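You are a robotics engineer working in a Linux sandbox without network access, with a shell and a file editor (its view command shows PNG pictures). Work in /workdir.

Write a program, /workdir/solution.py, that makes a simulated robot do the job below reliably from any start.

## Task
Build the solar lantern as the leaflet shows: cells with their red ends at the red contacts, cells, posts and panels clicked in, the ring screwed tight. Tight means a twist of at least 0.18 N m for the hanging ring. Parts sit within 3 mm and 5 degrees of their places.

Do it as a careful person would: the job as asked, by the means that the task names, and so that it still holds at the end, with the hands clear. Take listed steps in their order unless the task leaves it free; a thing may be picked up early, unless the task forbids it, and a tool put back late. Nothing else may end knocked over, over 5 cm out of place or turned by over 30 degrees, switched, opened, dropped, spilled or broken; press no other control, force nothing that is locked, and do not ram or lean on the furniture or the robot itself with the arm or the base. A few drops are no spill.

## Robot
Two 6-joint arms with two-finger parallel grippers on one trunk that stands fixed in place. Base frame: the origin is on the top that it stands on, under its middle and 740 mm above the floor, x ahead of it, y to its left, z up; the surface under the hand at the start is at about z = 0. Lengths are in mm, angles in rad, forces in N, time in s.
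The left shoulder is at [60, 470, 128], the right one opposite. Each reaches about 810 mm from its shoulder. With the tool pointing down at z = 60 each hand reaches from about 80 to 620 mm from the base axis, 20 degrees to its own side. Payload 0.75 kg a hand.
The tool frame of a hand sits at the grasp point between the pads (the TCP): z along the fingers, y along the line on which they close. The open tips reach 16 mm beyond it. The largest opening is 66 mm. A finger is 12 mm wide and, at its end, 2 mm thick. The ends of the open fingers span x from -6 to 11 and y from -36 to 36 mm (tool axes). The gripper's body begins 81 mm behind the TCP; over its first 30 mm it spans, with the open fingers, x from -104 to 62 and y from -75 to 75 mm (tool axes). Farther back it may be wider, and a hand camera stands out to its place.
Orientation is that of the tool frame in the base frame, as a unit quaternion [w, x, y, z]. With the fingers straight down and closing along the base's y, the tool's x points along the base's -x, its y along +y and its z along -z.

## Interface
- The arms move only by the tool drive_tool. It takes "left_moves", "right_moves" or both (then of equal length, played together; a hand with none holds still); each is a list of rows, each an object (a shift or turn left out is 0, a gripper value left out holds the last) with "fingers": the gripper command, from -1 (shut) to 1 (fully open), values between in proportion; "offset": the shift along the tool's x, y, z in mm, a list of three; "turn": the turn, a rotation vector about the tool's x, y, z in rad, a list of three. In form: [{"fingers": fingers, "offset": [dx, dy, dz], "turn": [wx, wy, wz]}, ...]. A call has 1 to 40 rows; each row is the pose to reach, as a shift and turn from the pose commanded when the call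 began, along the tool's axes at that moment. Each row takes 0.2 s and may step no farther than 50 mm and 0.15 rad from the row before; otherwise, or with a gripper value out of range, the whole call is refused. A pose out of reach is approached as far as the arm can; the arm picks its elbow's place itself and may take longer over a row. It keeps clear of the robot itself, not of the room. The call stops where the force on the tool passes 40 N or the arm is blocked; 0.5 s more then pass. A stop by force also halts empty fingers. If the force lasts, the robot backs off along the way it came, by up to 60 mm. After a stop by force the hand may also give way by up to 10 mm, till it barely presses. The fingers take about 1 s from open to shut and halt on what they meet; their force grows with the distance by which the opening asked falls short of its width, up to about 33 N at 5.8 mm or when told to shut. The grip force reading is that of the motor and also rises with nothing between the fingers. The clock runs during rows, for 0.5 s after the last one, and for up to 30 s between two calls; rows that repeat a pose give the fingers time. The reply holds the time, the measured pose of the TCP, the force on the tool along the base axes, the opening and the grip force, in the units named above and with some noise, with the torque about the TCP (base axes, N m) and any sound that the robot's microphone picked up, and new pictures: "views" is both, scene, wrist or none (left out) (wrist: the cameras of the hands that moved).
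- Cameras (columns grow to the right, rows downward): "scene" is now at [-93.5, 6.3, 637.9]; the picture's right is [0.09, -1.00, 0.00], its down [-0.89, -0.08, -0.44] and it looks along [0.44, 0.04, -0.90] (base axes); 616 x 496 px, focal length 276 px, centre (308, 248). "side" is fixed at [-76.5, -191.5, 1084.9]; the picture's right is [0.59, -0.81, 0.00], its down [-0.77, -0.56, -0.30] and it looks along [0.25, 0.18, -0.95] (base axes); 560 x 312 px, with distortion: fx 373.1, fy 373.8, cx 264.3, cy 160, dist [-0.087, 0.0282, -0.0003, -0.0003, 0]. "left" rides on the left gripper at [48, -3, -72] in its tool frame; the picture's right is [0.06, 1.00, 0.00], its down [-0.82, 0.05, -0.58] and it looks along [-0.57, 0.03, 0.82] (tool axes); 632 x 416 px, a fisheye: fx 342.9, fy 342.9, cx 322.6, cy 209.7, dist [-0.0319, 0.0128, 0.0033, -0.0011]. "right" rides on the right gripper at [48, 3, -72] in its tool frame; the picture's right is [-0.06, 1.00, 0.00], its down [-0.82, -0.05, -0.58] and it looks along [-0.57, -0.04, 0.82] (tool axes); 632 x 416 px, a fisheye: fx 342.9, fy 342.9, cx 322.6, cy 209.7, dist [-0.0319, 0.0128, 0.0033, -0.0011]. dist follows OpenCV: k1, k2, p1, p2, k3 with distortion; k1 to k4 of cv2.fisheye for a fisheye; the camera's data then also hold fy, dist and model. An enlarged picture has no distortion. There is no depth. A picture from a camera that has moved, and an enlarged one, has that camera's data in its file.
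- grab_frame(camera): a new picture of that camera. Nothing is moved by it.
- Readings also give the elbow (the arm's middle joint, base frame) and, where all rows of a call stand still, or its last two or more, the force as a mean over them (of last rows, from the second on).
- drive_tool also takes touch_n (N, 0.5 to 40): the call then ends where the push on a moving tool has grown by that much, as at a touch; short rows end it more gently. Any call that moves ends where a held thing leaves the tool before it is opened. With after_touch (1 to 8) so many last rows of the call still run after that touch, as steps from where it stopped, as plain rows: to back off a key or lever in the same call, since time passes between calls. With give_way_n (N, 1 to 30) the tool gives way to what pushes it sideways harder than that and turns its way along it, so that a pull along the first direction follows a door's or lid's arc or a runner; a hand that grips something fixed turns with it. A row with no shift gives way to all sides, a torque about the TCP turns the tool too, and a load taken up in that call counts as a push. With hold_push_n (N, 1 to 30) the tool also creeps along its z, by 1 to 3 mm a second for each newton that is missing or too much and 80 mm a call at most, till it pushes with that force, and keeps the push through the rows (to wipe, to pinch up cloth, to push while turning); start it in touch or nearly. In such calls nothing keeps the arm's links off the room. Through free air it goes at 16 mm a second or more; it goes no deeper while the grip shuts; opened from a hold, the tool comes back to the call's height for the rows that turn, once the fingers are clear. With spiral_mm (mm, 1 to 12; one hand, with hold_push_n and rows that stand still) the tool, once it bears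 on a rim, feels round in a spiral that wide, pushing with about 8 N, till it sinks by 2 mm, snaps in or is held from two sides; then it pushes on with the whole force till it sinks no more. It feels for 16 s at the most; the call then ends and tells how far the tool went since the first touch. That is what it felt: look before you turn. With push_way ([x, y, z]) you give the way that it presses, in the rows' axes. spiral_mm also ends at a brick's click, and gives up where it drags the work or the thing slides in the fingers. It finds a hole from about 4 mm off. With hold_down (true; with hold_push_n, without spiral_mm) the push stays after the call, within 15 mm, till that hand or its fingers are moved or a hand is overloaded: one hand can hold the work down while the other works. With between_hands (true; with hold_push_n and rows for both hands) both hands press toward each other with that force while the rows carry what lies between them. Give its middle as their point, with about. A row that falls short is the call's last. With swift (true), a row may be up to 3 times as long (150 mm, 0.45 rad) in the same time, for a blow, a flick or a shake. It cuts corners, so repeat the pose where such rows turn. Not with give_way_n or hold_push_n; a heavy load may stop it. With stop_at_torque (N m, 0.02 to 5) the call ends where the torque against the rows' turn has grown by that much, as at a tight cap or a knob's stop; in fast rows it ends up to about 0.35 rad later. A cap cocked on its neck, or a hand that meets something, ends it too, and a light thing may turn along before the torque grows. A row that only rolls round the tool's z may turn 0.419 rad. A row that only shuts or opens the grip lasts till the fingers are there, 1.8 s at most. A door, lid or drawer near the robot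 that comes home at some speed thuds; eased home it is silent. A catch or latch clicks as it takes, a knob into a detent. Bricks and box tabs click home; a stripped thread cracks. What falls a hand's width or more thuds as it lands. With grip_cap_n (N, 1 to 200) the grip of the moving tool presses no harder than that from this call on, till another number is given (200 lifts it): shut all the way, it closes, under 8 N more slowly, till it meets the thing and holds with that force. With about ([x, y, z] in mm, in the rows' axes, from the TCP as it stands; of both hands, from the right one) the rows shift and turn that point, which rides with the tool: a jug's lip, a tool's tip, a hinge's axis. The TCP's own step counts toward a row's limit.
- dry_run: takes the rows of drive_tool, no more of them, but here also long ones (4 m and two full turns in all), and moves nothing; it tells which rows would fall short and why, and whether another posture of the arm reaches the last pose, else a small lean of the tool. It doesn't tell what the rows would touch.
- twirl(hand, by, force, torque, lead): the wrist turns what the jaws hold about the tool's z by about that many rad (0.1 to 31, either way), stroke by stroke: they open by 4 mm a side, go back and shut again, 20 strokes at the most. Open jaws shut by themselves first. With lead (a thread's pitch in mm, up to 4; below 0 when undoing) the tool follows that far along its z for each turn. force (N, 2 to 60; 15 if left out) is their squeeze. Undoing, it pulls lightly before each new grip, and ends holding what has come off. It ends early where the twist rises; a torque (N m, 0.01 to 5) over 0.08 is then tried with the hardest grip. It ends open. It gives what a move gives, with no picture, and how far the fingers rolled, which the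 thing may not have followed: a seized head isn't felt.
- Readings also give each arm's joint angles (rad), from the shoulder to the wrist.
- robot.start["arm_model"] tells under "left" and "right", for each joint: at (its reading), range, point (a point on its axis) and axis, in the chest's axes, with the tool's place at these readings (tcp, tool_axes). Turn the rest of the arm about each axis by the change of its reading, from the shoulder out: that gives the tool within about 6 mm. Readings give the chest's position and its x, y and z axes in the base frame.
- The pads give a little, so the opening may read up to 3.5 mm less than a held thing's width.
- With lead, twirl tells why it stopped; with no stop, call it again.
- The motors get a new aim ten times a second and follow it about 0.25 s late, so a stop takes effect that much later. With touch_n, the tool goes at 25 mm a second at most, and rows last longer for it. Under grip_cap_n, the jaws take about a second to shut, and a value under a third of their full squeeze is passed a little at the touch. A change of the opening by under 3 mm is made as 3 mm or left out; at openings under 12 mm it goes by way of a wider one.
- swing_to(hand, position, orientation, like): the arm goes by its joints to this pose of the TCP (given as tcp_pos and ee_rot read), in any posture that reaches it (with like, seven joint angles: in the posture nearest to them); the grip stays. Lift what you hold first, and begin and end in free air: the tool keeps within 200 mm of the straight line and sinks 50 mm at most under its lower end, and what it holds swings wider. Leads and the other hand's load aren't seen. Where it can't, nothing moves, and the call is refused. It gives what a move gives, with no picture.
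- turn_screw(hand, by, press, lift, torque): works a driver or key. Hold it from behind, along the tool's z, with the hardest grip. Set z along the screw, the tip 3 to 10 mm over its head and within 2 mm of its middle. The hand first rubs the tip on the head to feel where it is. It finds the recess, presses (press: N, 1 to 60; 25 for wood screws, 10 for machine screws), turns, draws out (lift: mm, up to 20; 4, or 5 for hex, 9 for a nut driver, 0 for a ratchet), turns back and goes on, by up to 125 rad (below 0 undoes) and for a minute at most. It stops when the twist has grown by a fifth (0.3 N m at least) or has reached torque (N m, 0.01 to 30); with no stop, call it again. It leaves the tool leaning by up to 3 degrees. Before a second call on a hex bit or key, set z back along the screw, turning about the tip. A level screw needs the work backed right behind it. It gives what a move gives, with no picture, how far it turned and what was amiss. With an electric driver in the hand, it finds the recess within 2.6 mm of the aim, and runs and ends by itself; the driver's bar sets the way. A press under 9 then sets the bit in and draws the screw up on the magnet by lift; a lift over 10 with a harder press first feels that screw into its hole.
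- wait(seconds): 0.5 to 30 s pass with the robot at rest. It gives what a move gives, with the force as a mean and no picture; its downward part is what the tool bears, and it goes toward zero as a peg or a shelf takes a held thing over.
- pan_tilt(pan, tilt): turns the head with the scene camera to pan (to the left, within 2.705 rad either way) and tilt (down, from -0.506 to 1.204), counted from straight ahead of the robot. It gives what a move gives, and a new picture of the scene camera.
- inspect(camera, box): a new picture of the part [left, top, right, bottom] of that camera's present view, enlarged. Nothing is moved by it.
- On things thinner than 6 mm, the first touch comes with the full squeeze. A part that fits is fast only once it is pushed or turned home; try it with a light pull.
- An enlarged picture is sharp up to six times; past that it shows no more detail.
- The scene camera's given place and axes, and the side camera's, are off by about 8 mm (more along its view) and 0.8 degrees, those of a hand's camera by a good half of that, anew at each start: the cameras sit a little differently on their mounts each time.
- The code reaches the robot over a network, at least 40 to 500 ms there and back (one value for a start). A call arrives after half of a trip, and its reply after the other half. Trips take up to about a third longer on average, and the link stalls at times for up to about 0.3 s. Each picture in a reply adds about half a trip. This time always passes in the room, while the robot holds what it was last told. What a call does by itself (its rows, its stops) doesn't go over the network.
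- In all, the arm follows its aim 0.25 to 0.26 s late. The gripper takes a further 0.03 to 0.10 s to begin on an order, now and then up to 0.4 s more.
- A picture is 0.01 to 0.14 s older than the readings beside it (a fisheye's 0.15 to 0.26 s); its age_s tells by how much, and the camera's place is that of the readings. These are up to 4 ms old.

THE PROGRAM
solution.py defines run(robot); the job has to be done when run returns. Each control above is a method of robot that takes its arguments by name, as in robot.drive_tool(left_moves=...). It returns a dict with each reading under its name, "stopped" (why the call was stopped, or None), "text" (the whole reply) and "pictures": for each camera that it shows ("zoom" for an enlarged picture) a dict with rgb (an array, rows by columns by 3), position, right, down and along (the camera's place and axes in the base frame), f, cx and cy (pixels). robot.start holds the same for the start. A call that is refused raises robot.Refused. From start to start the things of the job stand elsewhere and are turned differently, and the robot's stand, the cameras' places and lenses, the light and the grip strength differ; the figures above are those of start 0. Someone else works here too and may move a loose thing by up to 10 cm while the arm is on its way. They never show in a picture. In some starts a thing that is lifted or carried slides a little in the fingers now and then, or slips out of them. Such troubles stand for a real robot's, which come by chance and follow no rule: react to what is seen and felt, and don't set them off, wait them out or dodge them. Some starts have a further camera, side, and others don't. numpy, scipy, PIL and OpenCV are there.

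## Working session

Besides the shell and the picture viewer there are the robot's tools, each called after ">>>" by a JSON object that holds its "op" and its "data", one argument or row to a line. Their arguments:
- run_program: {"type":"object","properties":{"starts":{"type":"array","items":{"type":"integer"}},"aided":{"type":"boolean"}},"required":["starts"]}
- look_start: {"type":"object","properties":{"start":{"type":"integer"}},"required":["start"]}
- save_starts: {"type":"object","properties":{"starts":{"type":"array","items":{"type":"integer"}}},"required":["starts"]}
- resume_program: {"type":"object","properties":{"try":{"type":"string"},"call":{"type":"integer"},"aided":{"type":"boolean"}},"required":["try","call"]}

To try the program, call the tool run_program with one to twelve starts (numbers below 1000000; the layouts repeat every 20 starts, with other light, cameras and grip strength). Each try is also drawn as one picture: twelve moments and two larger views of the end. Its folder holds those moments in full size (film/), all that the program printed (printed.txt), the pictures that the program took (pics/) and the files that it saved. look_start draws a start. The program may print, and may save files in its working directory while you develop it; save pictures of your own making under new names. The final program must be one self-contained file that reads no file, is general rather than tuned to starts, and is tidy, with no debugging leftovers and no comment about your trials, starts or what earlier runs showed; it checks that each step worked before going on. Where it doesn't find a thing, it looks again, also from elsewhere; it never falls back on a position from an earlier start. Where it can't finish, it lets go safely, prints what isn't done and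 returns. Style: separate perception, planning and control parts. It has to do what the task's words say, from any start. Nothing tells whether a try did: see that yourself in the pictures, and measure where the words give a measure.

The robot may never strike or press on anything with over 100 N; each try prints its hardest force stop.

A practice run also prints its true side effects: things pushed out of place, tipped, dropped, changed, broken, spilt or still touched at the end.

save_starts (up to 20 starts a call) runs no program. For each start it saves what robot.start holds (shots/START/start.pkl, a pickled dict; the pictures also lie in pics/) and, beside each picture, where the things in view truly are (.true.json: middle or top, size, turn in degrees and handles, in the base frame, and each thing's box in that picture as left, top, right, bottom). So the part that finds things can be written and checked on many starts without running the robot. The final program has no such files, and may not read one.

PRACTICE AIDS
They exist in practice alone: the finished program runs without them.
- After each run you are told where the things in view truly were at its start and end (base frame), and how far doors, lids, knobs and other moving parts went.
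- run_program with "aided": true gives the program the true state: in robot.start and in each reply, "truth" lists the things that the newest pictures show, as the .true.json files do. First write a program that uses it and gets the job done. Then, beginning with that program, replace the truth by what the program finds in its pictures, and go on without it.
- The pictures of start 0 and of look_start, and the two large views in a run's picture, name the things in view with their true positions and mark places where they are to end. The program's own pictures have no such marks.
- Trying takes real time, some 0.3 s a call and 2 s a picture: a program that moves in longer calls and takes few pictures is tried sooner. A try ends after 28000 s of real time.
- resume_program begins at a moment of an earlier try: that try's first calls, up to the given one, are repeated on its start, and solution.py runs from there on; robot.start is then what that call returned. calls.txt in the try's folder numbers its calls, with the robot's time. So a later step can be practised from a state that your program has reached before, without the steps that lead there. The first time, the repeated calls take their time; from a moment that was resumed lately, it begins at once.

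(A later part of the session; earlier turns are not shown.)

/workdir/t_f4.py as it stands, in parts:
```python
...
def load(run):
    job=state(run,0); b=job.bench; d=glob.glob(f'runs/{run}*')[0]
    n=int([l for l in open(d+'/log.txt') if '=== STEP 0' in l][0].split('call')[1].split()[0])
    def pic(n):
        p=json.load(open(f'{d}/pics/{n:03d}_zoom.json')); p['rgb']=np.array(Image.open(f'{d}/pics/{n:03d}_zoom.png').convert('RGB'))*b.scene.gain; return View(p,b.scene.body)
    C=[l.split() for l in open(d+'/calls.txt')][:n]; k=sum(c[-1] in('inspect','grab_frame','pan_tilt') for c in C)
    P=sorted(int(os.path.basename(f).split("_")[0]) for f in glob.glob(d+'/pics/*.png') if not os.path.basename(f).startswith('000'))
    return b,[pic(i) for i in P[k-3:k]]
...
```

```bash
cd /workdir && cat src/a_geom.py src/b_kit.py
```

```text
import contextlib
import copy
import itertools
from dataclasses import dataclass, field

import cv2
import numpy as np
from scipy.ndimage import maximum_filter1d
from scipy.optimize import least_squares
from scipy.spatial.transform import Rotation

# ---------------------------------------------------------------- geometry


def rot(vector):
    return cv2.Rodrigues(np.array(vector, float))[0]


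def rot_x(degrees):
    return rot([np.radians(degrees), 0, 0])


def rot_y(degrees):
    return rot([0, np.radians(degrees), 0])


def rot_z(degrees):
    return rot([0, 0, np.radians(degrees)])


def rotvec(matrix):
    return Rotation.from_matrix(matrix).as_rotvec()


def from_axes(x, y, z):
    """The rotation nearest to three rounded axes."""
    u, _, v = np.linalg.svd(np.array([x, y, z], float).T)
    return u @ v


def unit(v):
    v = np.asarray(v, float)
    return v / (np.linalg.norm(v, axis=-1, keepdims=True) + 1e-12)


def wrap(degrees, period=360.0):
    return (degrees + period / 2) % period - period / 2


class Pose:
    """A rigid placement: a @ b chains two of them, a(points) maps points."""

    def __init__(self, p=(0, 0, 0), R=None):
        self.p = np.array(p, float)
        self.R = np.eye(3) if R is None else np.array(R, float)

    def __matmul__(self, other):
        return Pose(self.R @ other.p + self.p, self.R @ other.R)

    def __call__(self, points):
        return np.asarray(points, float) @ self.R.T + self.p

    def inv(self):
        return Pose(-self.R.T @ self.p, self.R.T)

    def shifted(self, shift):
        return Pose(self.p + shift, self.R)

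    def raised(self, height):
        return self.shifted([0, 0, height])

    def nudged(self, twist):
        return self @ Pose(twist[:3], rot(twist[3:]))

    def twist_to(self, other):
        step = self.inv() @ other
        return np.r_[step.p, rotvec(step.R)]

    def toward(self, other, share):
        return self.nudged(self.twist_to(other) * share)

    @property
    def yaw(self):
        return np.degrees(np.arctan2(self.R[1, 0], self.R[0, 0]))

    @property
    def lean(self):
        return np.degrees(np.arccos(np.clip(self.R[2, 2], -1, 1)))


def flat(x, y, z=0.0, yaw=0.0):
    return Pose([x, y, z], rot_z(yaw))


def gap(a, b):
    """Distance in mm and angle in degrees between two poses."""
    twist = a.twist_to(b)
    return np.linalg.norm(twist[:3]), np.degrees(np.linalg.norm(twist[3:]))


class Solid:
    """A convex solid lofted between two outlines with equally many corners.

    The edges of smooth sides and of soft rims show only against what lies behind them."""

    def __init__(self, lower, upper, paint, smooth=False, rims=(True, True), seen=True):
        n = len(lower)
        self.vertices = np.vstack([lower, upper]).astype(float)
        self.paint = paint
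        lower, upper = self.vertices[:n], self.vertices[n:]
        nxt = np.roll(np.arange(n), -1)
        caps = [np.cross(ring - ring[0], ring[nxt] - ring[0]).sum(0) for ring in (lower, upper)]
        normals = unit(np.vstack([np.cross(upper[nxt] - lower, upper - lower[nxt])] + caps))
        anchors = np.vstack([lower, lower[:1], upper[:1]])
        outward = ((anchors - self.vertices.mean(0)) * normals).sum(1) > 0
        self.normals = np.where(outward[:, None], normals, -normals)
        self.offsets = (self.vertices @ self.normals.T).max(0)
        edges = []
        for i in range(n if seen else 0):
            edges.append((i, i + n, i, (i - 1) % n, smooth))
            if rims[0]:
                edges.append((i, nxt[i], i, n, rims[0] == "soft"))
            if rims[1]:
                edges.append((i + n, nxt[i] + n, i, n + 1, rims[1] == "soft"))
        self.edges = np.array(edges, int).reshape(-1, 5)

    def skin(self):
        """Points along all edges, 3 mm apart at most."""
        lower, upper = np.split(self.vertices, 2)
        starts = np.vstack([lower, lower, upper])
        ends = np.vstack([upper, np.roll(lower, 1, 0), np.roll(upper, 1, 0)])
        return np.vstack([np.linspace(a, b, int(np.linalg.norm(b - a) / 3) + 2) for a, b in zip(starts, ends)])


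def oblong(xs, ys, z):
    (x0, x1), (y0, y1) = sorted(xs), sorted(ys)
    return np.array([[x0, y0, z], [x1, y0, z], [x1, y1, z], [x0, y1, z]], float)


def circle(radius, z, corners=32):
    a = np.arange(corners) * 2 * np.pi / corners
    return np.c_[radius * np.cos(a), radius * np.sin(a), np.full(corners, float(z))]


def block(xs, ys, zs, paint, at=Pose(), **options):
    return Solid(at(oblong(xs, ys, zs[0])), at(oblong(xs, ys, zs[1])), paint, **options)


def drum(radius, zs, paint, top_radius=None, at=Pose(), corners=32, **options):
    upper = circle(radius if top_radius is None else top_radius, zs[1], corners)
    return Solid(at(circle(radius, zs[0], corners)), at(upper), paint, smooth=True, **options)


def both(half):
    return -half, half


class Shape:
    """The solids of one rigid thing, packed into arrays. Up to the level of rack, a rack hides it as it waits."""

    def __init__(self, solids, rack=-np.inf):
        self.solids, self.rack = solids, rack
        first_vertex = np.cumsum([0] + [len(s.vertices) for s in solids])
        self.first_face = np.cumsum([0] + [len(s.normals) for s in solids])[:-1]
        self.vertices = np.vstack([s.vertices for s in solids])
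        self.normals = np.vstack([s.normals for s in solids])
        self.offsets = np.concatenate([s.offsets for s in solids])
        self.edges = np.vstack([s.edges + [v, v, f, f, 0]
                                for s, v, f in zip(solids, first_vertex, self.first_face)])
        self.centre = (self.vertices.min(0) + self.vertices.max(0)) / 2
        self.radius = np.linalg.norm(self.vertices - self.centre, axis=1).max()
        dots = np.vstack([s.skin() for s in solids])
        self.skin = dots[np.unique(np.round(dots / 2.5), axis=0, return_index=True)[1]]

    def cast(self, origin, rays):
        """Distance, surface normal and solid of the first hit of each ray."""
        count = len(rays)
        depth, normal, which = np.full(count, np.inf), np.zeros((count, 3)), np.zeros(count, int)
        to_centre = self.centre - origin
        near = np.flatnonzero(np.linalg.norm(np.cross(rays, to_centre), axis=1) < self.radius)
        if len(near):
            slope = (self.normals @ rays[near].T).astype(np.float32)
            slope[np.abs(slope) < 1e-9] = 1e-9
            reach = (self.offsets - self.normals @ origin).astype(np.float32)[:, None] / slope
            entering = np.where(slope < 0, reach, -np.inf)
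            enter = np.maximum.reduceat(entering, self.first_face)
            leave = np.minimum.reduceat(np.where(slope > 0, reach, np.inf), self.first_face)
            enter = np.where((enter < leave) & (enter > 0), enter, np.inf)
            depth[near], which[near] = enter.min(0), enter.argmin(0)
            normal[near] = self.normals[(entering == enter.min(0)).argmax(0)]
        return depth, normal, which

    def clearance(self, points):
        """A lower bound of each point's distance from the shape; negative inside."""
        beyond = self.normals @ points.T - self.offsets[:, None]
        return np.maximum.reduceat(beyond, self.first_face).min(0)


class Body:
    """A frame in a tree of frames, with or without a shape."""

    def __init__(self, shape=None, local=None, parent=None):
        self.shape, self.parent = shape, parent
        self.local = local or Pose()

    @property
    def pose(self):
        return self.local if self.parent is None else self.parent.pose @ self.local

    @property
    def centre(self):
        return self.pose(self.shape.centre)

    def place(self, pose):
        self.local = pose if self.parent is None else self.parent.pose.inv() @ pose

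    def attach(self, parent):
        pose = self.pose
        self.parent = parent
        self.place(pose)

    def chain(self):
        return [self] + (self.parent.chain() if self.parent else [])


# ---------------------------------------------------------------- the kit's parts and the gripper

# Red, green, blue of a face turned up, and how freely its look may vary.
PAINTS = {
    "table": (112, 120, 126, 1.6), "room": (140, 140, 135, 2.5), "slate": (85, 97, 108, 1.0),
    "green": (54, 138, 79, 1.45), "white": (208, 213, 212, 1.0), "hole": (75, 78, 78, 1.4),
    "yellow": (226, 215, 45, 1.5), "ochre": (130, 120, 15, 1.4), "gold": (205, 170, 40, 1.2),
    "red": (205, 50, 48, 1.2), "teal": (63, 165, 168, 1.35), "black": (42, 42, 41, 1.0),
    "frost": (250, 255, 255, 1.2), "grey": (150, 158, 156, 1.2), "paper": (225, 222, 210, 1.2),
    "mirror": (175, 175, 172, 3.0), "steel": (150, 155, 152, 2.0), "thread": (205, 203, 203, 1.6),
    "rust": (170, 75, 50, 1.8), "solar": (62, 55, 72, 1.6), "groove": (22, 22, 22, 1.0),
    "casing": (62, 60, 58, 1.0), "sheen": (158, 166, 172, 2.5), "bore": (42, 42, 41, 3.0),
}
SIDES = (-1, 1)
ROD_TOP = 160.0
TRAY_TOP = 8.0
HOOP = np.array([0, 0, 31.3])   # the middle of the ring's hoop
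FINGERTIP = np.array([2.0, 0.0, 16.0])
PINCH = Pose([2.0, 0.0, 10.0])
WIDEST = 66.0
MAST = Pose([22, 0, 0], rot_y(-13))


def taper(lower, upper, paint, **options):
    return Solid(oblong(*lower), oblong(*upper), paint, **options)


def spot(radius, z, paint):
    return drum(radius, (z, z + 0.05), paint, corners=20, rims=(False, True))


def base_shape():
    solids = [block(both(56), both(46), (0, 5), "green"),
              drum(3, (3, 145), "steel", corners=16, rims=(False, False)),
              drum(3, (145, ROD_TOP - 1.2), "thread", corners=16, rims=(False, False)),
              drum(3, (ROD_TOP - 1.2, ROD_TOP), "thread", 2, corners=16, rims=(False, True)),
              block(both(11), (-48, -46), (9, 19), "black", seen=False)]
    for s in SIDES:
        end, side = (s * 56, s * 52.9), (s * 46, s * 42.9)
        solids += [block(end, both(46), (0, 25.7), "green"), block(both(56), side, (0, 25.7), "green"),
                   taper((end, both(46), 25.7), ((s * 56, s * 53.9), both(46), 27.1), "green"),
                   taper((both(56), side, 25.7), (both(56), (s * 46, s * 43.9), 27.1), "green")]
        for y in (-21, 21):
            xs, ys = (s * 33.2, s * 34.8), (y - 7, y + 7)
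            solids += [block(xs, ys, (5, 18), "rust" if s > 0 else "green"),
                       taper((xs, ys, 18), ((s * 33.75, xs[1]), ys, 19.2), "red" if s > 0 else "frost")]
            solids += [block((s * 23, s * 25), (y + t * 9.5, y + t * 12.5), (5, 17), "green") for t in SIDES]
    return Shape(solids)


def cell_shape():
    lying = Pose(R=rot_y(90))
    return Shape([drum(9, (-32.5, 24.3), "teal", at=lying), drum(9, (24.3, 31.3), "red", at=lying)])


def deck_shape():
    sockets = [block(both(4.4), both(4.4), (16, 16.05), "hole", at=flat(s * 46, t * 36), rims=(False, True))
               for s in SIDES for t in SIDES]
    return Shape([block(both(56), both(46), (4, 16), "white"), drum(13, (16, 28), "white"), spot(3.7, 28, "hole"),
                  block(both(52), both(42), (0, 4), "white", seen=False)] + sockets)


def column_shape():
    strips = [block((10, 12.6), both(2.2), (7.5, 49), "gold", at=flat(0, 0, 0, a)) for a in range(0, 360, 45)]
    return Shape([drum(12, (0, 56), "grey"), spot(3.9, 56, "hole")] + strips)


def cone_shape():
    return Shape([drum(23, (0, 13.9), "sheen", rims=(False, False)),
                  drum(23, (13.9, 14), "mirror", rims=(False, True)), spot(3.7, 14, "bore")])


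def post_shape():
    solids = [block(both(3), both(3), (8, 93), "groove"), block(both(4), both(4), (0, 8), "black")]
    for s in SIDES:
        for t in SIDES:
            rib = (s * 1.9, s * 6), (t * 1.9, t * 6)
            solids += [block(*rib, (8, 90), "black"),
                       taper((*rib, 90), ((s * 3.55, s * 6), (t * 3.55, t * 6), 93), "black")]
    return Shape(solids)


def pane_shape(width):
    full, blunt = (both(width / 2), both(1.5)), (both(width / 2 - 0.75), both(0.75))
    return Shape([block(*full, (3, 80), "frost"), taper((*full, 80), (*blunt, 83), "frost", smooth=True, rims=(False, "soft")),
                  taper((*blunt, 0), (*full, 3), "frost", smooth=True, rims=("soft", False))], rack=24)


def roof_shape():
    return Shape([block(both(60), both(50), (5.5, 10.6), "yellow"), drum(13, (10.6, 23), "yellow"), spot(3.7, 23, "ochre")])


def seal_shape():
    return Shape([drum(11, (0, 8), "red"), spot(3.7, 8, "hole")])


def ring_shape():
    section = circle(4, 0, 12) + [14.9, 0, 0]
    turns = [section @ rot_y(a).T + HOOP for a in np.linspace(0, 360, 19)]
    hoop = [Solid(a, b, "black", smooth=True, rims=(False, False)) for a, b in zip(turns, turns[1:])]
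    return Shape(hoop + [drum(11, (0, 14), "black")])


def panel_shape():
    return Shape([block(both(45), both(13), (0, 5), "solar")])


def leaflet_shape():
    return Shape([block((0, 2), both(214), (0, 296), "paper", at=Pose(R=rot_y(35)))])


def foot_shape():
    return Shape([drum(110, (0, 11), "casing", corners=8, at=flat(0, 0, 0, 22.5)),
                  drum(68, (11, 80), "casing", corners=16), drum(58, (80, 160), "casing", corners=12),
                  block((-190, -70), both(55), (0, 70), "casing")])


def mast_shape():
    return Shape([drum(48, (0, 12), "grey", at=Pose(MAST.p), corners=12), block(both(20), both(20), (0, 450), "casing", at=MAST)])


def finger_shape(side):
    def section(back, xs):
        return oblong(xs, (side * 0.07 * back, side * (1.3 + 0.38 * back)), FINGERTIP[2] - back)

    tip, middle, knuckle = section(0, (-3.1, 7.0)), section(34, (-13, 14.8)), section(60, (-27, 31))
    return Shape([Solid(tip, middle, "black", rims=(True, False)), Solid(middle, knuckle, "black", seen=False),
                  block((-27, 31), (side * 4, side * 26), (-44, -77), "black", seen=False)])


def palm_shape():
    boxes = [(both(22), both(75), (-77, -110)), (both(30), both(30), (-110, -215)),
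             ((-50, -107), both(22), (-103, -152))]
    bracket = taper(((-20, -22), both(12), -81), ((-20, -90), both(12), -106), "black", seen=False)
    return Shape([block(*box, "black", seen=False) for box in boxes] + [bracket])


def lens_shape():
    return Shape([block(both(9), both(9), (-17, 0), "black", seen=False)])


def snag_shape():
    return Shape([block(both(4), both(22), (FINGERTIP[2] - 3, FINGERTIP[2]), "black", seen=False)])


def hand_down(yaw, tilt=0.0):
    """Fingers down, the camera on the side named by yaw, the wrist leaning that way by tilt."""
    return rot_z(yaw) @ rot_y(tilt) @ rot_x(180)


def grip(x, z, yaw=0.0, tilt=0.0):
    """The tool's pose in a part's frame: fingertips at height z, and x along yaw from its middle."""
    R = hand_down(yaw, tilt)
    return Pose(rot_z(yaw) @ [x, 0, z] - R @ FINGERTIP, R)


def turns(step):
    return [rot_z(a) for a in np.arange(0, 360, step)]


def leaning(x, z, tilts, yaws=(0,)):
    """Grips x off a part's middle, on either side, with the wrist leaning outward and the lowest fingertip corner at z."""
    return [grip(s * x, z + 5 * np.sin(np.radians(tilt)), yaw, s * tilt)
            for yaw in yaws for tilt in tilts for s in (SIDES if x or tilt else (1,))]


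def lying(height, middle, turns):
    """Poses of a toppled part, whose axis has its middle at some height over the work top."""
    return [Pose([0, 0, height], R) @ Pose([0, 0, -middle]) for R in turns]


@dataclass(eq=False)
class Kind:
    name: str
    shape: Shape
    key: str            # the paint by which it is spotted
    period: float       # it looks the same after a turn by so many degrees; 0 if it is round
    rest: float         # height of its frame as it waits on a tray
    width: float = 0.0  # across the grip
    grips: list = field(default_factory=list)
    alike: tuple = ()   # turns in its own frame that make no difference to the build
    entry: float = 0.0  # height over its seat at which it first meets the lantern
    marks: tuple = ()   # the kinds of part by which its seat is sighted
    click: float = 0.0  # the hardest push, in N, that its click fit may take; 0 if it has none
    hover: float = 10.0  # height over its entry from which it is sighted
    proud: float = 2.5  # height over its seat at which it may stop when lowered
    spare: list = field(default_factory=list)   # grips for where the usual ones won't do
    falls: list = field(default_factory=list)   # its poses when it has toppled
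    sideways: list = field(default_factory=list)    # grips from above for when it has toppled
    match: float = 0.42     # how well a picture has to match it for it to count as found
    swing: float = 1.0      # how prone it is to swing between the fingers
    wobble: float = 0.0     # by how many degrees it may lean about its length as it waits
    stand: float = 0.0  # height of its frame on the bare work top; None if it would topple there

    @property
    def upright(self):
        return [] if self.stand is None else [flat(0, 0, self.stand)]


LEAFLET = Kind("leaflet", leaflet_shape(), "paper", 180, 12)
BASE = Kind("base", base_shape(), "green", 360, 1, 6, leaning(0, 144, (0, 20), range(0, 180, 45)), turns(360), stand=1)
CELL = Kind("cell", cell_shape(), "teal", 360, 20, 18, leaning(10, -4.5, [23], (0, 180)),
            [rot_x(a) for a in (0, -4, 4)], 14, [BASE], click=34, proud=7, stand=9,
            spare=leaning(0, -4, (0, 20), (0, 180)) + leaning(16, -4, [0], (0, 180)) + leaning(24, -4, (0, 12), (0, 180)))
DECK = Kind("deck", deck_shape(), "white", 180, 8, 26, [grip(-2, 19.5, yaw, 29) for yaw in range(0, 360, 30)],
            turns(180), ROD_TOP - 27, [BASE])
COLUMN = Kind("LED column", column_shape(), "gold", 45, 8, 25, leaning(0, 36, (0, 12)), turns(45), ROD_TOP - 51, [BASE, DECK],
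              hover=15, spare=leaning(-4, 26, (40, 50), (0, 15, 30)), falls=lying(12, 28, [rot_y(90)]),
              sideways=leaning(-5, 23, (90, 70), (0, 15, 30)))
CONE = Kind("mirror cone", cone_shape(), "mirror", 0, 8, 46, leaning(0, 3, (0, 12)), turns(30), ROD_TOP - 107, [BASE, DECK, COLUMN],
            match=0.56)
POST = Kind("post", post_shape(), "black", 90, 9, 12, leaning(0, 73, (0, 12)), turns(90), 8, [DECK], click=22, hover=22,
            proud=4, spare=leaning(-1, 52, (40, 50)), falls=lying(6, 46, [rot_y(90), rot_y(-90)]),
            sideways=[grip for z in (42, 20, 70) for grip in leaning(-2, z, (90, 65, 115))])
PANE = dict(alike=turns(180), entry=85, marks=[DECK, POST], hover=15, proud=14, match=0.74, wobble=2, stand=None)
WIDE_PANE = Kind("wide pane", pane_shape(85), "frost", 180, 8, 3,
                 [grip(x, 69, 0, tilt) for x, tilt in ((8, 3), (14, 7), (22, 14), (24, -8))], **PANE)
NARROW_PANE = Kind("narrow pane", pane_shape(65), "frost", 180, 8, 3,
                   [grip(x, 60, 0, tilt) for x, tilt in ((0, 0), (8, 12), (14, -8))], **PANE)
PANES = (WIDE_PANE, NARROW_PANE)
ROOF = Kind("roof", roof_shape(), "yellow", 180, 8, 26, leaning(0, 14, (0, 12), range(0, 180, 30)), turns(180),
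            ROD_TOP - 118.2, [BASE, DECK, POST])
SEAL = Kind("seal", seal_shape(), "red", 0, 8, 22, leaning(0, 2, (0, 15)), turns(30), ROD_TOP - 141.2, [BASE, ROOF], swing=0.05)
RING = Kind("ring", ring_shape(), "black", 180, 8, 8, [grip(2, 24)], turns(180), ROD_TOP - 153.2, [BASE, ROOF, SEAL],
            proud=3.8, spare=leaning(0, 34, (15, 22)) + [flat(s * 14.9, 0) @ side for s in SIDES for side in leaning(-2, 26, [45], [90])],
            falls=lying(11.2, 14, [rot_x(102), rot_x(-102)]),
            sideways=[Pose(HOOP, rot_y(a)) @ flat(14.9, 0) @ side
                      for a in (0, -60, -120, 180) for side in leaning(-2, -5, (68, 90, 112), [90])])
PANEL = Kind("solar panel", panel_shape(), "solar", 180, 16, 26, leaning(30, 1, (0, 10, 20)) + leaning(38, 1, (0, 10)),
             turns(180), 2, [ROOF], click=34, proud=7)
ON_THE_ROD = (DECK, COLUMN, CONE, ROOF, SEAL)

# The leaflet's steps: each part and its seat in the base's frame.
STEPS = ([(CELL, flat(0, y, 14.6)) for y in (21, -21)]
         + [(DECK, flat(0, 0, 23)), (COLUMN, flat(0, 0, 51)), (CONE, flat(0, 0, 107))]
         + [(POST, flat(s * 46, t * 36, 30.6)) for s in (1, -1) for t in (1, -1)]
         + [(WIDE_PANE, flat(0, t * 36, 39)) for t in (1, -1)]
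         + [(NARROW_PANE, flat(s * 46, 0, 39, 90)) for s in (1, -1)]
         + [(ROOF, flat(0, 0, 118.2)), (SEAL, flat(0, 0, 141.2)), (RING, flat(0, 0, 154))]
         + [(PANEL, flat(0, y, 128.8)) for y in (31, -31)])
```

```bash
cd /workdir && cat src/e_kin.py
```

```text
# ---------------------------------------------------------------- planning: kinematics

JOINTS = [0, 1, 3, 4, 5, 6]
ELBOW_LIMIT = -548.0    # a wall stands to the right of the work top


class Chain:
    """An arm's six joints as its motors reckon them."""

    def __init__(self, model, chest):
        self.zero = np.array(model["at"])[JOINTS]
        self.limits = np.array(model["range"])[JOINTS]
        self.points = np.array(model["point"])[JOINTS] + chest
        self.axes = unit(np.array(model["axis"])[JOINTS])
        self.tip = Pose(np.add(model["tcp"], chest), from_axes(*model["tool_axes"]))
        self.handedness = np.sign(self.axes[5] @ self.tip.R[:, 2])     # of the last joint, about the tool's z

    def walk(self, q):
        """The joints' axes and points, and the tool's pose."""
        R, shift = np.eye(3), np.zeros(3)
        axes, points = np.empty((6, 3)), np.empty((6, 3))
        for i, angle in enumerate(q - self.zero):
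            axes[i], points[i] = R @ self.axes[i], R @ self.points[i] + shift
            R = R @ rot(self.axes[i] * angle)
            shift = points[i] - R @ self.points[i]
        return axes, points, Pose(shift, R) @ self.tip

    def pose(self, q):
        return self.walk(q)[2]

    def jacobian(self, q, point):
        """How a point that rides with the tool shifts and turns with each joint."""
        axes, points, _ = self.walk(q)
        return np.vstack([np.cross(axes, point - points).T, axes.T])

    def sharpened(self, q, tcp):
        """The joints' coarse readings, changed by as little as makes them agree with the tool's finer one."""
        return q + np.linalg.pinv(self.jacobian(q, np.array(tcp))[:3]) @ (tcp - self.pose(q).p)

    def weight(self, q):
        """The torques, in N m, that the arm's own weight puts on its joints."""
        axes, points, tool = self.walk(q)
        torques = np.zeros(6)
        for newtons, place, carriers in ((6.5, points[2], 2), (2.0, points[4], 3), (7.0, tool([-8, 0, -125]), 6)):
            torques[:carriers] -= newtons * np.cross(axes, place - points)[:carriers, 2] / 1000
        return torques

    def seed(self, pose):
        """Joints that reach toward the pose with the elbow up."""
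        foot = self.points[0]
        azimuth = [np.arctan2(p[1] - foot[1], p[0] - foot[0]) for p in (pose([0, 0, -200]), self.points[4])]
        waist = self.zero[0] + self.axes[0, 2] * wrap(azimuth[0] - azimuth[1], 2 * np.pi)
        q = np.array([waist, 0, 1.6, 0, 1.5, 0])
        axes, _, tool = self.walk(q)
        between = tool.R.T @ pose.R
        q[5] = np.arctan2(between[1, 0] - between[0, 1], between[0, 0] + between[1, 1]) * (axes[5] @ tool.R[:, 2])
        return q

    def solve(self, pose, near=None):
        """The joints for a pose, next to near if that is given; None if there are none."""
        q = self.seed(pose) if near is None else np.array(near, float)
        for _ in range(25):
            axes, points, tool = self.walk(q)
            miss = np.r_[(pose.p - tool.p) / 300, rotvec(pose.R @ tool.R.T)]
            if np.abs(miss).max() < 1e-6:
                return q if near is not None else np.r_[q[:5], wrap(q[5], 2 * np.pi)]
            J = np.vstack([np.cross(axes, tool.p - points).T / 300, axes.T])
            step = np.linalg.solve(J.T @ J + 1e-6 * np.eye(6), J.T @ miss)
            q += step * min(1.0, 0.5 / np.abs(step).max())
        return None


class Hand:
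    """Where one gripper truly is: its chain, with the joints' offsets that were found by sight."""

    def __init__(self, side, start):
        self.side = side
        self.chain = Chain(start["arm_model"][side], np.array(start["chest position"]))
        self.offsets = np.zeros(6)
        self.q, self.width, self.load = self.chain.zero, WIDEST, None
        self.tool = Body(palm_shape())
        self.mount = self.chain.tip.inv() @ camera_pose(start["pictures"][side])
        self.camera = Body(lens_shape(), self.mount, self.tool)
        self.fingers = [Body(finger_shape(s), parent=self.tool) for s in SIDES]
        self.pinch = Body(local=PINCH, parent=self.tool)
        self.bodies = [self.tool, self.camera] + self.fingers
        self.failures = []      # poses in which it has lately failed to take something
        self.update(self.q, WIDEST)

    @property
    def foot(self):
        return self.chain.points[0] * [1, 1, 0]

    @property
    def grip(self):
        """The tool's pose in the frame of the part that it holds."""
        return (self.pinch.local @ self.load.local).inv()

    def update(self, q, width):
        self.q, self.width = q, width
        self.tool.local = self.pose_at(q)
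        for s, finger in zip(SIDES, self.fingers):
            finger.local = Pose([0, s * width / 2, 0])

    def hold(self, part, grip):
        self.load, self.pinch.local = part, PINCH
        part.parent, part.local = self.pinch, PINCH.inv() @ grip.inv()

    def drop(self):
        """The load has gone; till it is seen again it is taken to lie below."""
        part, pose = self.load, self.load.pose
        self.load, part.parent, part.local = None, None, flat(*pose.p[:2], part.kind.rest, pose.yaw)

    def pose_at(self, q):
        return self.chain.pose(q + self.offsets)

    def joints_for(self, pose, near=None):
        """The motor angles that put the tool at this pose, or None."""
        true = self.chain.solve(pose, None if near is None else near + self.offsets)
        return None if true is None else true - self.offsets

    def leeway(self, q):
        """How far, in rad, a posture is from the joints' limits, a straight elbow or wrist, the wall and the mast."""
        if q is None:
            return -1.0
        points, limits = self.chain.walk(q + self.offsets)[1], self.chain.limits
        forearm = np.linspace(points[2], points[4], 5)
        mast = np.linalg.norm(np.cross(forearm - MAST.p, MAST.R[:, 2]), axis=1).min()
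        spare = min(points[2][1] - ELBOW_LIMIT, mast - 110)
        return min(*(q - limits[:, 0]), *(limits[:, 1] - q), (q[2] - 0.4) / 3, q[4] - 0.3, spare / 300)

    def reaches(self, pose):
        """Whether the tool can get to a nearby pose."""
        return self.leeway(self.joints_for(pose, self.q)) > -0.04

    def pieces(self, pose, width=None, loaded=True):
        """The shapes and poses of the gripper, and of its load, with the tool at this pose."""
        width = self.width if width is None else width
        pieces = [(self.tool.shape, pose), (self.camera.shape, pose @ self.camera.local)]
        pieces += [(finger.shape, pose @ Pose([0, s * width / 2, 0])) for s, finger in zip(SIDES, self.fingers)]
        if loaded and self.load:
            pieces.append((self.load.shape, pose @ self.grip.inv()))
        return pieces

    def imagined(self, pose, width, part=None, grip=None):
        """A copy of this hand at another pose, to plan with."""
        ghost = copy.copy(self)
        ghost.q, ghost.width = self.joints_for(pose), width
        ghost.pinch, ghost.load = Body(), part and Body(part.shape, grip.inv())
        return ghost

    def azimuth(self, point):
        """The direction, in degrees, from the shoulder to a point."""
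        return np.degrees(np.arctan2(point[1] - self.foot[1], point[0] - self.foot[0]))


# ---------------------------------------------------------------- planning: room, routes and grips

FOOT_RIM = 118.0
WORK_PLACE = np.array([205.0, 25.0, BASE.rest])
BETWEEN_JAWS = np.array([1, 0, 1, 0, 1, 0])     # the ways in which a held part can slide and swing
SLACK = 2.5     # how far the jaws open to let go
SIDESTEPS = [np.zeros(3)] + [rot_z(a) @ [r, 0, 0] for r in (25, 55, 110) for a in (180, 135, -135, 0, 90, -90, 45, -45)]


class Room:
    """Everything that a hand has to keep clear of."""

    def __init__(self, bodies):
        self.things = [(body.shape, body.pose.inv(), body.centre, body.pose(body.shape.skin)) for body in bodies]

    def clearance(self, pieces, enough=15.0):
        least = enough
        for shape, pose in pieces:
            corners, centre, into_piece = pose(shape.vertices), pose(shape.centre), pose.inv()
            low, high = corners.min(0) - enough, corners.max(0) + enough
            least = min(least, corners[:, 2].min())
            for other, into_other, middle, skin in self.things:
                if np.linalg.norm(middle - centre) < shape.radius + other.radius + enough:
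                    near = skin[((skin > low) & (skin < high)).all(1)]
                    if len(near):
                        least = min(least, shape.clearance(into_piece(near)).min())
                    least = min(least, other.clearance(into_other(corners)).min())
        return least


def stride(a, b):
    """The length of a step between two poses, with a turn counted at 200 mm a radian."""
    distance, angle = gap(a, b)
    return max(distance, 200 * np.radians(angle))


def straight(hand, q, goal):
    """Postures along a straight line from posture q to a pose; None if it leaves the arm's reach."""
    start, path = hand.pose_at(q), [q]
    for share in np.linspace(0, 1, int(stride(start, goal) / 8) + 2)[1:]:
        path.append(hand.joints_for(start.toward(goal, share), path[-1]))
        if path[-1] is None:
            return None
    return path


def by_joints(start, end):
    """Postures between two others."""
    return list(np.linspace(start, end, int(np.abs(end - start) @ [30, 25, 20, 12, 12, 7]) + 3))


def passable(hand, room, path, margin):
    return (all(hand.leeway(q) > min(0, hand.leeway(hand.q)) - 0.02 for q in path)
            and all(room.clearance(hand.pieces(hand.pose_at(q))) >= margin for q in path))


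def plan_route(hand, room, goal):
    """Postures from the present one to the goal, with as wide a berth as can be had; None if there are none."""
    return next(filter(None, (route_over(hand, room, goal, margin) for margin in (12.0, 7.0, 4.0))), None)


def route_over(hand, room, goal, margin):
    """Up as far as need be, across, and down."""
    ends = [hand.q, hand.joints_for(goal)]
    if hand.leeway(ends[1]) < 0:
        return None
    poses = [hand.pose_at(q) for q in ends]

    def climb(q, pose, height):
        least = min(margin, room.clearance(hand.pieces(pose)) - 1.5)
        for aside in SIDESTEPS:
            above = pose.shifted(rot_z(hand.azimuth(pose.p)) @ aside).raised(max(0, height - pose.p[2]))
            if passable(hand, room, [hand.joints_for(above, q)], margin):
                path = straight(hand, q, above)
                if path and passable(hand, room, path[1:-1], least):
                    return path
        return None

    lowest = min(pose.p[2] for pose in poses)
    for height in np.arange(lowest, max(lowest + 100, 360), 25):
        up = climb(ends[0], poses[0], height)
        down = up and climb(ends[1], poses[1], height)
        if down:
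            across = by_joints(up[-1], down[-1])
            if passable(hand, room, across, margin - 1):
                return up + across[1:-1] + down[::-1]
    return None


def plan_escape(hand, room, goal):
    """A route for a hand that can't climb straight from where it is: it first swings a little way by its joints."""
    least = min(7.0, room.clearance(hand.pieces(hand.tool.pose)) - 1.5)
    steps = np.random.default_rng(0).normal([0, -0.1, 0, 0, 0, 0], [0.08, 0.1, 0.15, 0.12, 0.2, 0.2], (300, 6))
    hops = (by_joints(hand.q, hand.q + step) for step in sorted(steps, key=lambda step: -hand.pose_at(hand.q + step).p[2]))
    for hop in itertools.islice((hop for hop in hops if passable(hand, room, hop[1:], least)), 6):
        ghost = copy.copy(hand)
        ghost.q = hop[-1]
        onward = plan_route(ghost, room, goal)
        if onward:
            return hop + onward[1:]
    return None


def ease(hand, room, stations, brush=0.0):
    """How well the hand fits at each (pose, opening) of a list: more is better, below 0 it doesn't.

    It may brush things by so many mm."""
    q, leeway = None, 0.25
    for pose, _ in stations:
        q = hand.joints_for(pose, q)
        leeway = min(leeway, hand.leeway(q))
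        if leeway < 0.02 - 0.008 * brush:
            return -1.0
    clearance = brush + min(room.clearance(hand.pieces(pose, width, loaded=False), 8.0) for pose, width in stations)
    return -1.0 if clearance < 0.2 else 1 + np.sqrt(clearance) + 4 * leeway - 0.15 * abs(q[3]) - 0.05 * abs(q[5])


def headroom(room, part):
    """How far a part has to rise to be clear of everything."""
    return next((h for h in range(0, 160, 10) if room.clearance([(part.shape, part.pose.raised(h))]) > 4), 0)


def way_out(hand, part):
    """The tool's poses that lift a part. One that lies under the rim of the arm's foot is tipped up and drawn out first."""
    tool, skin = hand.tool.pose, part.pose(part.shape.skin)
    reach = np.linalg.norm(skin[:, :2] - hand.foot[:2], axis=1)
    if reach.min() > FOOT_RIM or skin[:, 2].max() > 35:
        return [tool.raised(25)]
    along = unit(part.pose.R[:, 0] * [1, 1, 0])
    along *= np.sign(along @ (part.centre - hand.foot))
    heel = Pose(skin[reach.argmin()])
    turn = np.cross(along, [0, 0, 1]) * 8 / (along @ (tool(FINGERTIP) - heel.p))
    tipped = (heel @ Pose(R=rot(turn)) @ heel.inv() @ tool).raised(2)
    drawn = tipped.shifted(along * (FOOT_RIM - reach.min() + 2))
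    return [tipped, drawn, Pose(drawn.p, tool.R).raised(20)]


def backed(pose, distance):
    return pose @ Pose([0, 0, -distance])


def as_gripped(hand, place, grip):
    """The grip that a hand gets, from where it is, on a part at some place: the jaws align the part with their faces."""
    return grip.nudged((place @ grip).twist_to(hand.tool.pose) * BETWEEN_JAWS)


def widest(hand, room, least):
    """How far the jaws can open where they are."""
    return next((w for w in np.arange(WIDEST, least, -6) if room.clearance(hand.pieces(hand.tool.pose, w)) > 5), least)


def taking(kind, tool):
    """The (pose, opening) pairs that a hand goes through to take a part."""
    wide = min(kind.width + 12, WIDEST)
    return [(tool, wide), (tool.raised(25), kind.width), (backed(tool, 20), wide), (backed(tool, 45), WIDEST)]


def putting(kind, tool, entry):
    loose = kind.width + SLACK
    return [(tool, loose), (backed(tool, 15), loose), (backed(tool, 40), loose), (tool.raised(entry + kind.hover), kind.width)]


def ranked(hand, room, options, brush=0.0):
    """Those of the (choice, stations) options that fit, as (ease, choice), the easiest first."""
    eased = [(ease(hand, room, stations, brush), choice) for choice, stations in options]
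    return sorted([entry for entry in eased if entry[0] >= 0], key=lambda entry: -entry[0])


def ways_to_put(hand, room, kind, grip, place, entry, brush=0.0):
    """The poses in which a part, so gripped, can be put in a place."""
    poses = [place @ Pose(R=R) for R in kind.alike]
    return ranked(hand, room, [(pose, putting(kind, pose @ grip, entry)) for pose in poses], brush)


@dataclass
class Grasp:
    hand: Hand
    grip: Pose      # the tool in the part's frame
    take: Pose      # the turn that relabels the part's frame before it is taken
    put: Pose       # where the part is to end


def ways_to_take(hand, room, part, grips):
    """For each of the grips that a hand can get on a part: (grip, ease, the turn that relabels the part's frame)."""
    def options(grip):
        tools = [(Pose(R=R), part.pose @ Pose(R=R) @ grip) for R in part.kind.alike]
        return [(turn, taking(part.kind, tool)) for turn, tool in tools if all(stride(tool, old) > 30 for old in hand.failures)]

    best = [(grip, ranked(hand, room, options(grip))) for grip in grips]
    return [(grip, *takes[0]) for grip, takes in best if takes]


def plan_grasp(hand, room, part, takes, place, entry):
    """The best of a hand's ways to take a part that also puts it in a place, or None."""
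    kind, grasps = part.kind, []
    for grip, taking_ease, turn in takes:
        for putting_ease, put in ways_to_put(hand, room, kind, grip, place, entry)[:1]:
            awkward = 0.02 * (180 - grip.lean) + 0.1 * np.linalg.norm(grip(FINGERTIP)[:2])
            grasps.append((taking_ease + putting_ease - awkward, Grasp(hand, grip, turn, put)))
    for _, grasp in sorted(grasps, key=lambda entry: -entry[0]):
        lift = max(25, headroom(room, part))
        laden = hand.imagined((part.pose @ grasp.take @ grasp.grip).raised(lift), kind.width, part, grasp.grip)
        if laden.q is not None and plan_route(laden, room, (grasp.put @ grasp.grip).raised(entry + kind.hover)):
            return grasp
    return None


def plan_fitting(hands, room, part, seat):
    """A grasp that takes a part to its seat, or None."""
    nearest = sorted(hands, key=lambda hand: np.linalg.norm(hand.foot - [seat.p, part.pose.p], axis=1).sum())
    kind = part.kind
    grips = kind.spare if part.toppled and kind in (COLUMN, POST) else kind.grips
    grasps = (plan_grasp(hand, room, part, ways_to_take(hand, room, part, grips), seat, kind.entry) for hand in nearest)
    return next(filter(None, grasps), None)


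def plan_approach(hand, room, seat):
    """The seat, turned so that the part in the hand can be brought to it with the most ease; None if it can't."""
    kind = hand.load.kind
    ways = [wound_back(hand, pose) if kind is RING else pose
            for _, pose in ways_to_put(hand, room, kind, hand.grip, seat, kind.entry, 2.0)]
    return next((pose for pose in ways if plan_route(hand, room, pose.raised(kind.entry + kind.hover) @ hand.grip)), None)


def relayings(hands, room, part, grips, rests, spots):
    """The grasps that set a part down on one of the spots, in one of its ways of resting."""
    takes = {hand: ways_to_take(hand, room, part, grips) for hand in hands}
    for spot, hand, rest, turn in itertools.product(spots, hands, rests, (0, 35, -35, 90)):
        grasp = plan_grasp(hand, room, part, takes[hand], flat(*spot, 0, hand.azimuth(spot) + turn) @ rest, 0)
        if grasp:
            yield grasp


def plan_detour(hands, room, part, seat, spots):
    """A grasp that stands a part on one of the spots, from where a new grasp takes it to its seat.

    A spot is preferred from which that works even if the part is set down a little amiss."""
    kind, narrow = part.kind, None
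    for grasp in relayings(hands, room, part, kind.grips + kind.spare, kind.upright, spots):
        if plan_fitting(hands, room, Part(kind, grasp.put), seat):
            if all(plan_fitting(hands, room, Part(kind, grasp.put @ flat(4 * s, 4 * t, 0, 6 * s)), seat) for s in SIDES for t in SIDES):
                return grasp
            narrow = narrow or grasp
    return narrow


def plan_turn(hands, room, part, seat, spots):
    """A grasp that lays a toppled part down anew, so that it can be righted."""
    for grasp in relayings(hands, room, part, part.kind.sideways if part.toppled else [], part.kind.falls, spots[::3]):
        laid = Part(part.kind, grasp.put)
        if plan_fitting(hands, room, laid, seat) or plan_detour(hands, room, laid, seat, spots[::3]):
            return grasp
    return None


def plan_rest(hand, room, spots):
    """A place on one of the spots where the part in the hand can be set down, or None."""
    kind = hand.load.kind
    for rest, spot in itertools.product((kind.upright or [Pose()]) + kind.falls, spots):
        place = flat(*spot, 0, hand.azimuth(spot) if kind.falls else hand.load.pose.yaw) @ rest
        for _, pose in ways_to_put(hand, room, kind, hand.grip, place, 0, 2.0):
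            if plan_route(hand, room, pose.raised(10) @ hand.grip):
                return pose
    return None


def wound_back(hand, place):
    """A round part's place, turned so that the wrist has its whole range left to screw it in."""
    q = hand.joints_for(place @ hand.grip)
    q[5] = -hand.chain.handedness * (hand.chain.limits[5, 1] - 0.2)
    return flat(*place.p, (hand.pose_at(q) @ hand.grip.inv()).yaw)


def summit(bodies, point):
    """The highest point of the bodies that lies straight over or under a point, or beside it by 2 mm; None if there is none."""
    above = point * [1, 1, 0] + [0, 0, 300]
    depth = min(cast(bodies, above + [dx, 0, 0], np.array([[0, 0, -1.0]]))[0][0] for dx in (0, 2))
    return above - [0, 0, depth] if depth < 300 else None


def plan_push(hand, room, point, way=np.zeros(3)):
    """The tool's pose that sets the shut fingertips on a point from above, with room to go some way from there; or None."""
    for tilt in (0, 12, 24, 36):
        leans = [rot_z(a) @ rot_y(tilt) @ rot_z(-a) for a in range(0, 360, 45 if tilt else 360)]
        poses = [Pose(point, lean) @ grip(0, 0, hand.azimuth(point) + yaw) for lean in leans for yaw in range(0, 360, 45)]
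        options = [(pose, [(pose.raised(6), 0), (pose.raised(20), 0), (pose.raised(6).shifted(way), 0)]) for pose in poses]
        for _, pose in ranked(hand, room, options, -2.5)[:3]:
            if plan_route(hand, room, pose.raised(20)):
                return pose
    return None


def ways_to_drag(part, bodies):
    """The shifts along the work top that take a part past the bodies; first those that leave a hand the most room over it."""
    skin = part.pose(part.shape.skin[::3]) + [0, 0, 2]
    least = min(3.0, berth(skin, bodies).min() - 1)
    ways = [way for way in circle(60, 0, 16) if 70 < (part.centre + way)[0] < 310
            and all(berth(skin + share * way, bodies).min() > least for share in (0.3, 0.65, 1))]
    return sorted(ways, key=lambda way: -berth(part.centre + way + [[0, 0, 20], [0, 0, 90]], bodies).sum())


def tray_under(parts):
    """The tray that these parts wait on, taken to be a little wider than they stand."""
    corners = corners_of(parts)
    low, high = corners.min(0) - 20, corners.max(0) + 20
    return Body(Shape([block((low[0], high[0]), (low[1], high[1]), (0, TRAY_TOP), "slate")]))


def berth(points, bodies):
    """How far each point lies from the nearest of the bodies."""
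    return np.min([body.shape.clearance(body.pose.inv()(points)) for body in bodies], axis=0)


def bare_spots(part, bodies):
    """Places on the work top with room to set a part down, those near the robot first."""
    grid = np.array([[x, y, 4.0] for x in range(90, 300, 20) for y in range(-200, 201, 20)])
    reach = np.linalg.norm((corners_of([part]) - part.centre)[:, :2], axis=1).max()
    free = (berth(grid, bodies) > max(33, 0.8 * reach + 5)) & (np.linalg.norm(grid - MAST.p, axis=1) > 100)
    return [point[:2] for point in grid[free]]


def plan_stand(base, bodies):
    """Where the lantern had best stand: as near to where both hands work at ease as there is room."""
    footprint = base.shape.skin[base.shape.skin[:, 2] < 5]
    stand = base.pose
    for share in np.linspace(0, 1, 30)[1:]:
        further = base.pose.shifted((WORK_PLACE - base.pose.p) * [share, share, 0])
        if berth(further(footprint), bodies).min() < min(12, berth(stand(footprint), bodies).min()):
            break
        stand = further
    return stand


def plan_show(hand, room, eye):
    """A route that turns the face of a held pane toward a camera, or None."""
    middle = hand.foot * [0, 0.36, 0] + [230, 0, 170]
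    facing = rot_z(np.degrees(np.arctan2(*(middle - eye)[1::-1])) - 90)
    for tilt in (25, 10):
        poses = [Pose(middle, facing @ rot_x(-tilt) @ R) @ Pose(-hand.load.shape.centre) @ hand.grip for R in hand.load.kind.alike]
        for pose in sorted(poses, key=lambda pose: stride(pose, hand.tool.pose)):
            route = plan_route(hand, room, pose)
            if route:
                return route
    return None


def gaze(hand, point, yaw, tilt, distance):
    """The tool's pose that shows a point in the camera's free half, just beyond the fingertips."""
    R = hand_down(yaw, tilt)
    return Pose(point - R @ (hand.camera.local.p * [1, 0, 1] + distance * unit([-0.38, 0, 1])), R)
```

```bash
cd /workdir && ls shots/0 shots/0/pics; python3 - <<'E'
import json,glob,numpy as np
for s in range(20):
    f=glob.glob(f'shots/{s}/pics/*scene*.true.json')[0]
    T=json.load(open(f)); T=T['things'] if isinstance(T,dict) else T
    for t in T:
        if 'base' in t['name']:
            c=t.get('centre') or t.get('middle'); print(s,t['name'],c,t.get('yaw'),round(np.hypot(c[0]-205,c[1]-25)))
E
ls runs/054_start109; cat runs/054_start109/printed.txt; grep -h "TRUE base" runs/054_start*/log.txt | cut -c1-70 | awk 'NR%18==1'
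```

```text
shots/0:
pics
start.pkl

shots/0/pics:
000_left.json
000_left.png
000_left.true.json
000_right.json
000_right.png
000_right.true.json
000_scene.json
000_scene.png
000_scene.true.json
000_side.json
000_side.png
000_side.true.json
0 lantern base [192.0, -27.0, 80.0] -71.0 54
1 lantern base [227.0, -4.0, 80.0] -77.0 36
2 lantern base [216.0, 5.0, 80.0] -110.0 23
3 lantern base [207.0, 27.0, 80.0] -92.0 3
4 lantern base [201.0, -4.0, 80.0] -90.0 29
5 lantern base [196.0, 21.0, 80.0] -101.0 10
6 lantern base [217.0, 59.0, 80.0] -81.0 36
7 lantern base [212.0, -13.0, 80.0] -73.0 39
8 lantern base [219.0, 30.0, 80.0] -106.0 15
9 lantern base [212.0, -13.0, 80.0] -76.0 39
10 lantern base [219.0, 53.0, 80.0] -53.0 31
11 lantern base [214.0, -15.0, 80.0] -100.0 41
12 lantern base [235.0, 43.0, 80.0] -105.0 35
13 lantern base [201.0, 8.0, 80.0] -106.0 17
14 lantern base [211.0, 7.0, 80.0] -71.0 19
15 lantern base [192.0, 44.0, 80.0] -107.0 23
16 lantern base [233.0, 6.0, 80.0] -106.0 34
17 lantern base [205.0, -22.0, 80.0] -93.0 47
18 lantern base [218.0, 17.0, 80.0] -72.0 15
19 lantern base [215.0, 23.0, 80.0] -89.0 10
calls.txt
film
film.png
k
log.txt
o
pics
printed.txt
solution.py
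state0.pkl
state1.pkl
state10.pkl
state11.pkl
state12.pkl
state13.pkl
state14.pkl
state14r1.pkl
state15.pkl
state16.pkl
state17.pkl
state2.pkl
state2r1.pkl
state3.pkl
state4.pkl
state5.pkl
state6.pkl
state7.pkl
state8.pkl
state9.pkl
Step 3: the deck is not where it was seen.
Step 15: the seal doesn't go home.
done 18 unheard 0
[147 256s] TRUE base (209.0,22.0,0.0 y-76.0 l0.0) lantern cell [ 0. 23
[1191 1820s] TRUE base (201.0,27.0,0.0 y-83.0 l0.0) lantern base [0. 0
[1041 1760s] TRUE base (209.0,30.0,0.0 y-57.0 l0.0) 
[1076 1762s] TRUE base (201.0,27.0,0.0 y-102.0 l0.0) 
[929 1409s] TRUE base (210.0,23.0,0.0 y-111.0 l0.0) 
[725 1364s] TRUE base (204.0,30.0,0.0 y-106.0 l0.0) red seal [1. 1.] z
[760 1438s] TRUE base (198.0,30.0,0.0 y-71.0 l0.0) lantern roof [-2.  
[653 1039s] TRUE base (202.0,26.0,0.0 y-107.0 l0.0) wide frosted pane 
[614 863s] TRUE base (201.0,28.0,0.0 y-106.0 l0.0) wide frosted pane [
[559 845s] TRUE base (201.0,26.0,0.0 y-94.0 l0.0) wide frosted pane [-
[576 1073s] TRUE base (207.0,27.0,0.0 y-72.0 l0.0) wide frosted pane [
[473 718s] TRUE base (215.0,22.0,0.0 y-88.0 l0.0) corner post [-46. -3
[487 768s] TRUE base (203.0,26.0,0.0 y-70.0 l0.0) corner post [-46.  3
```

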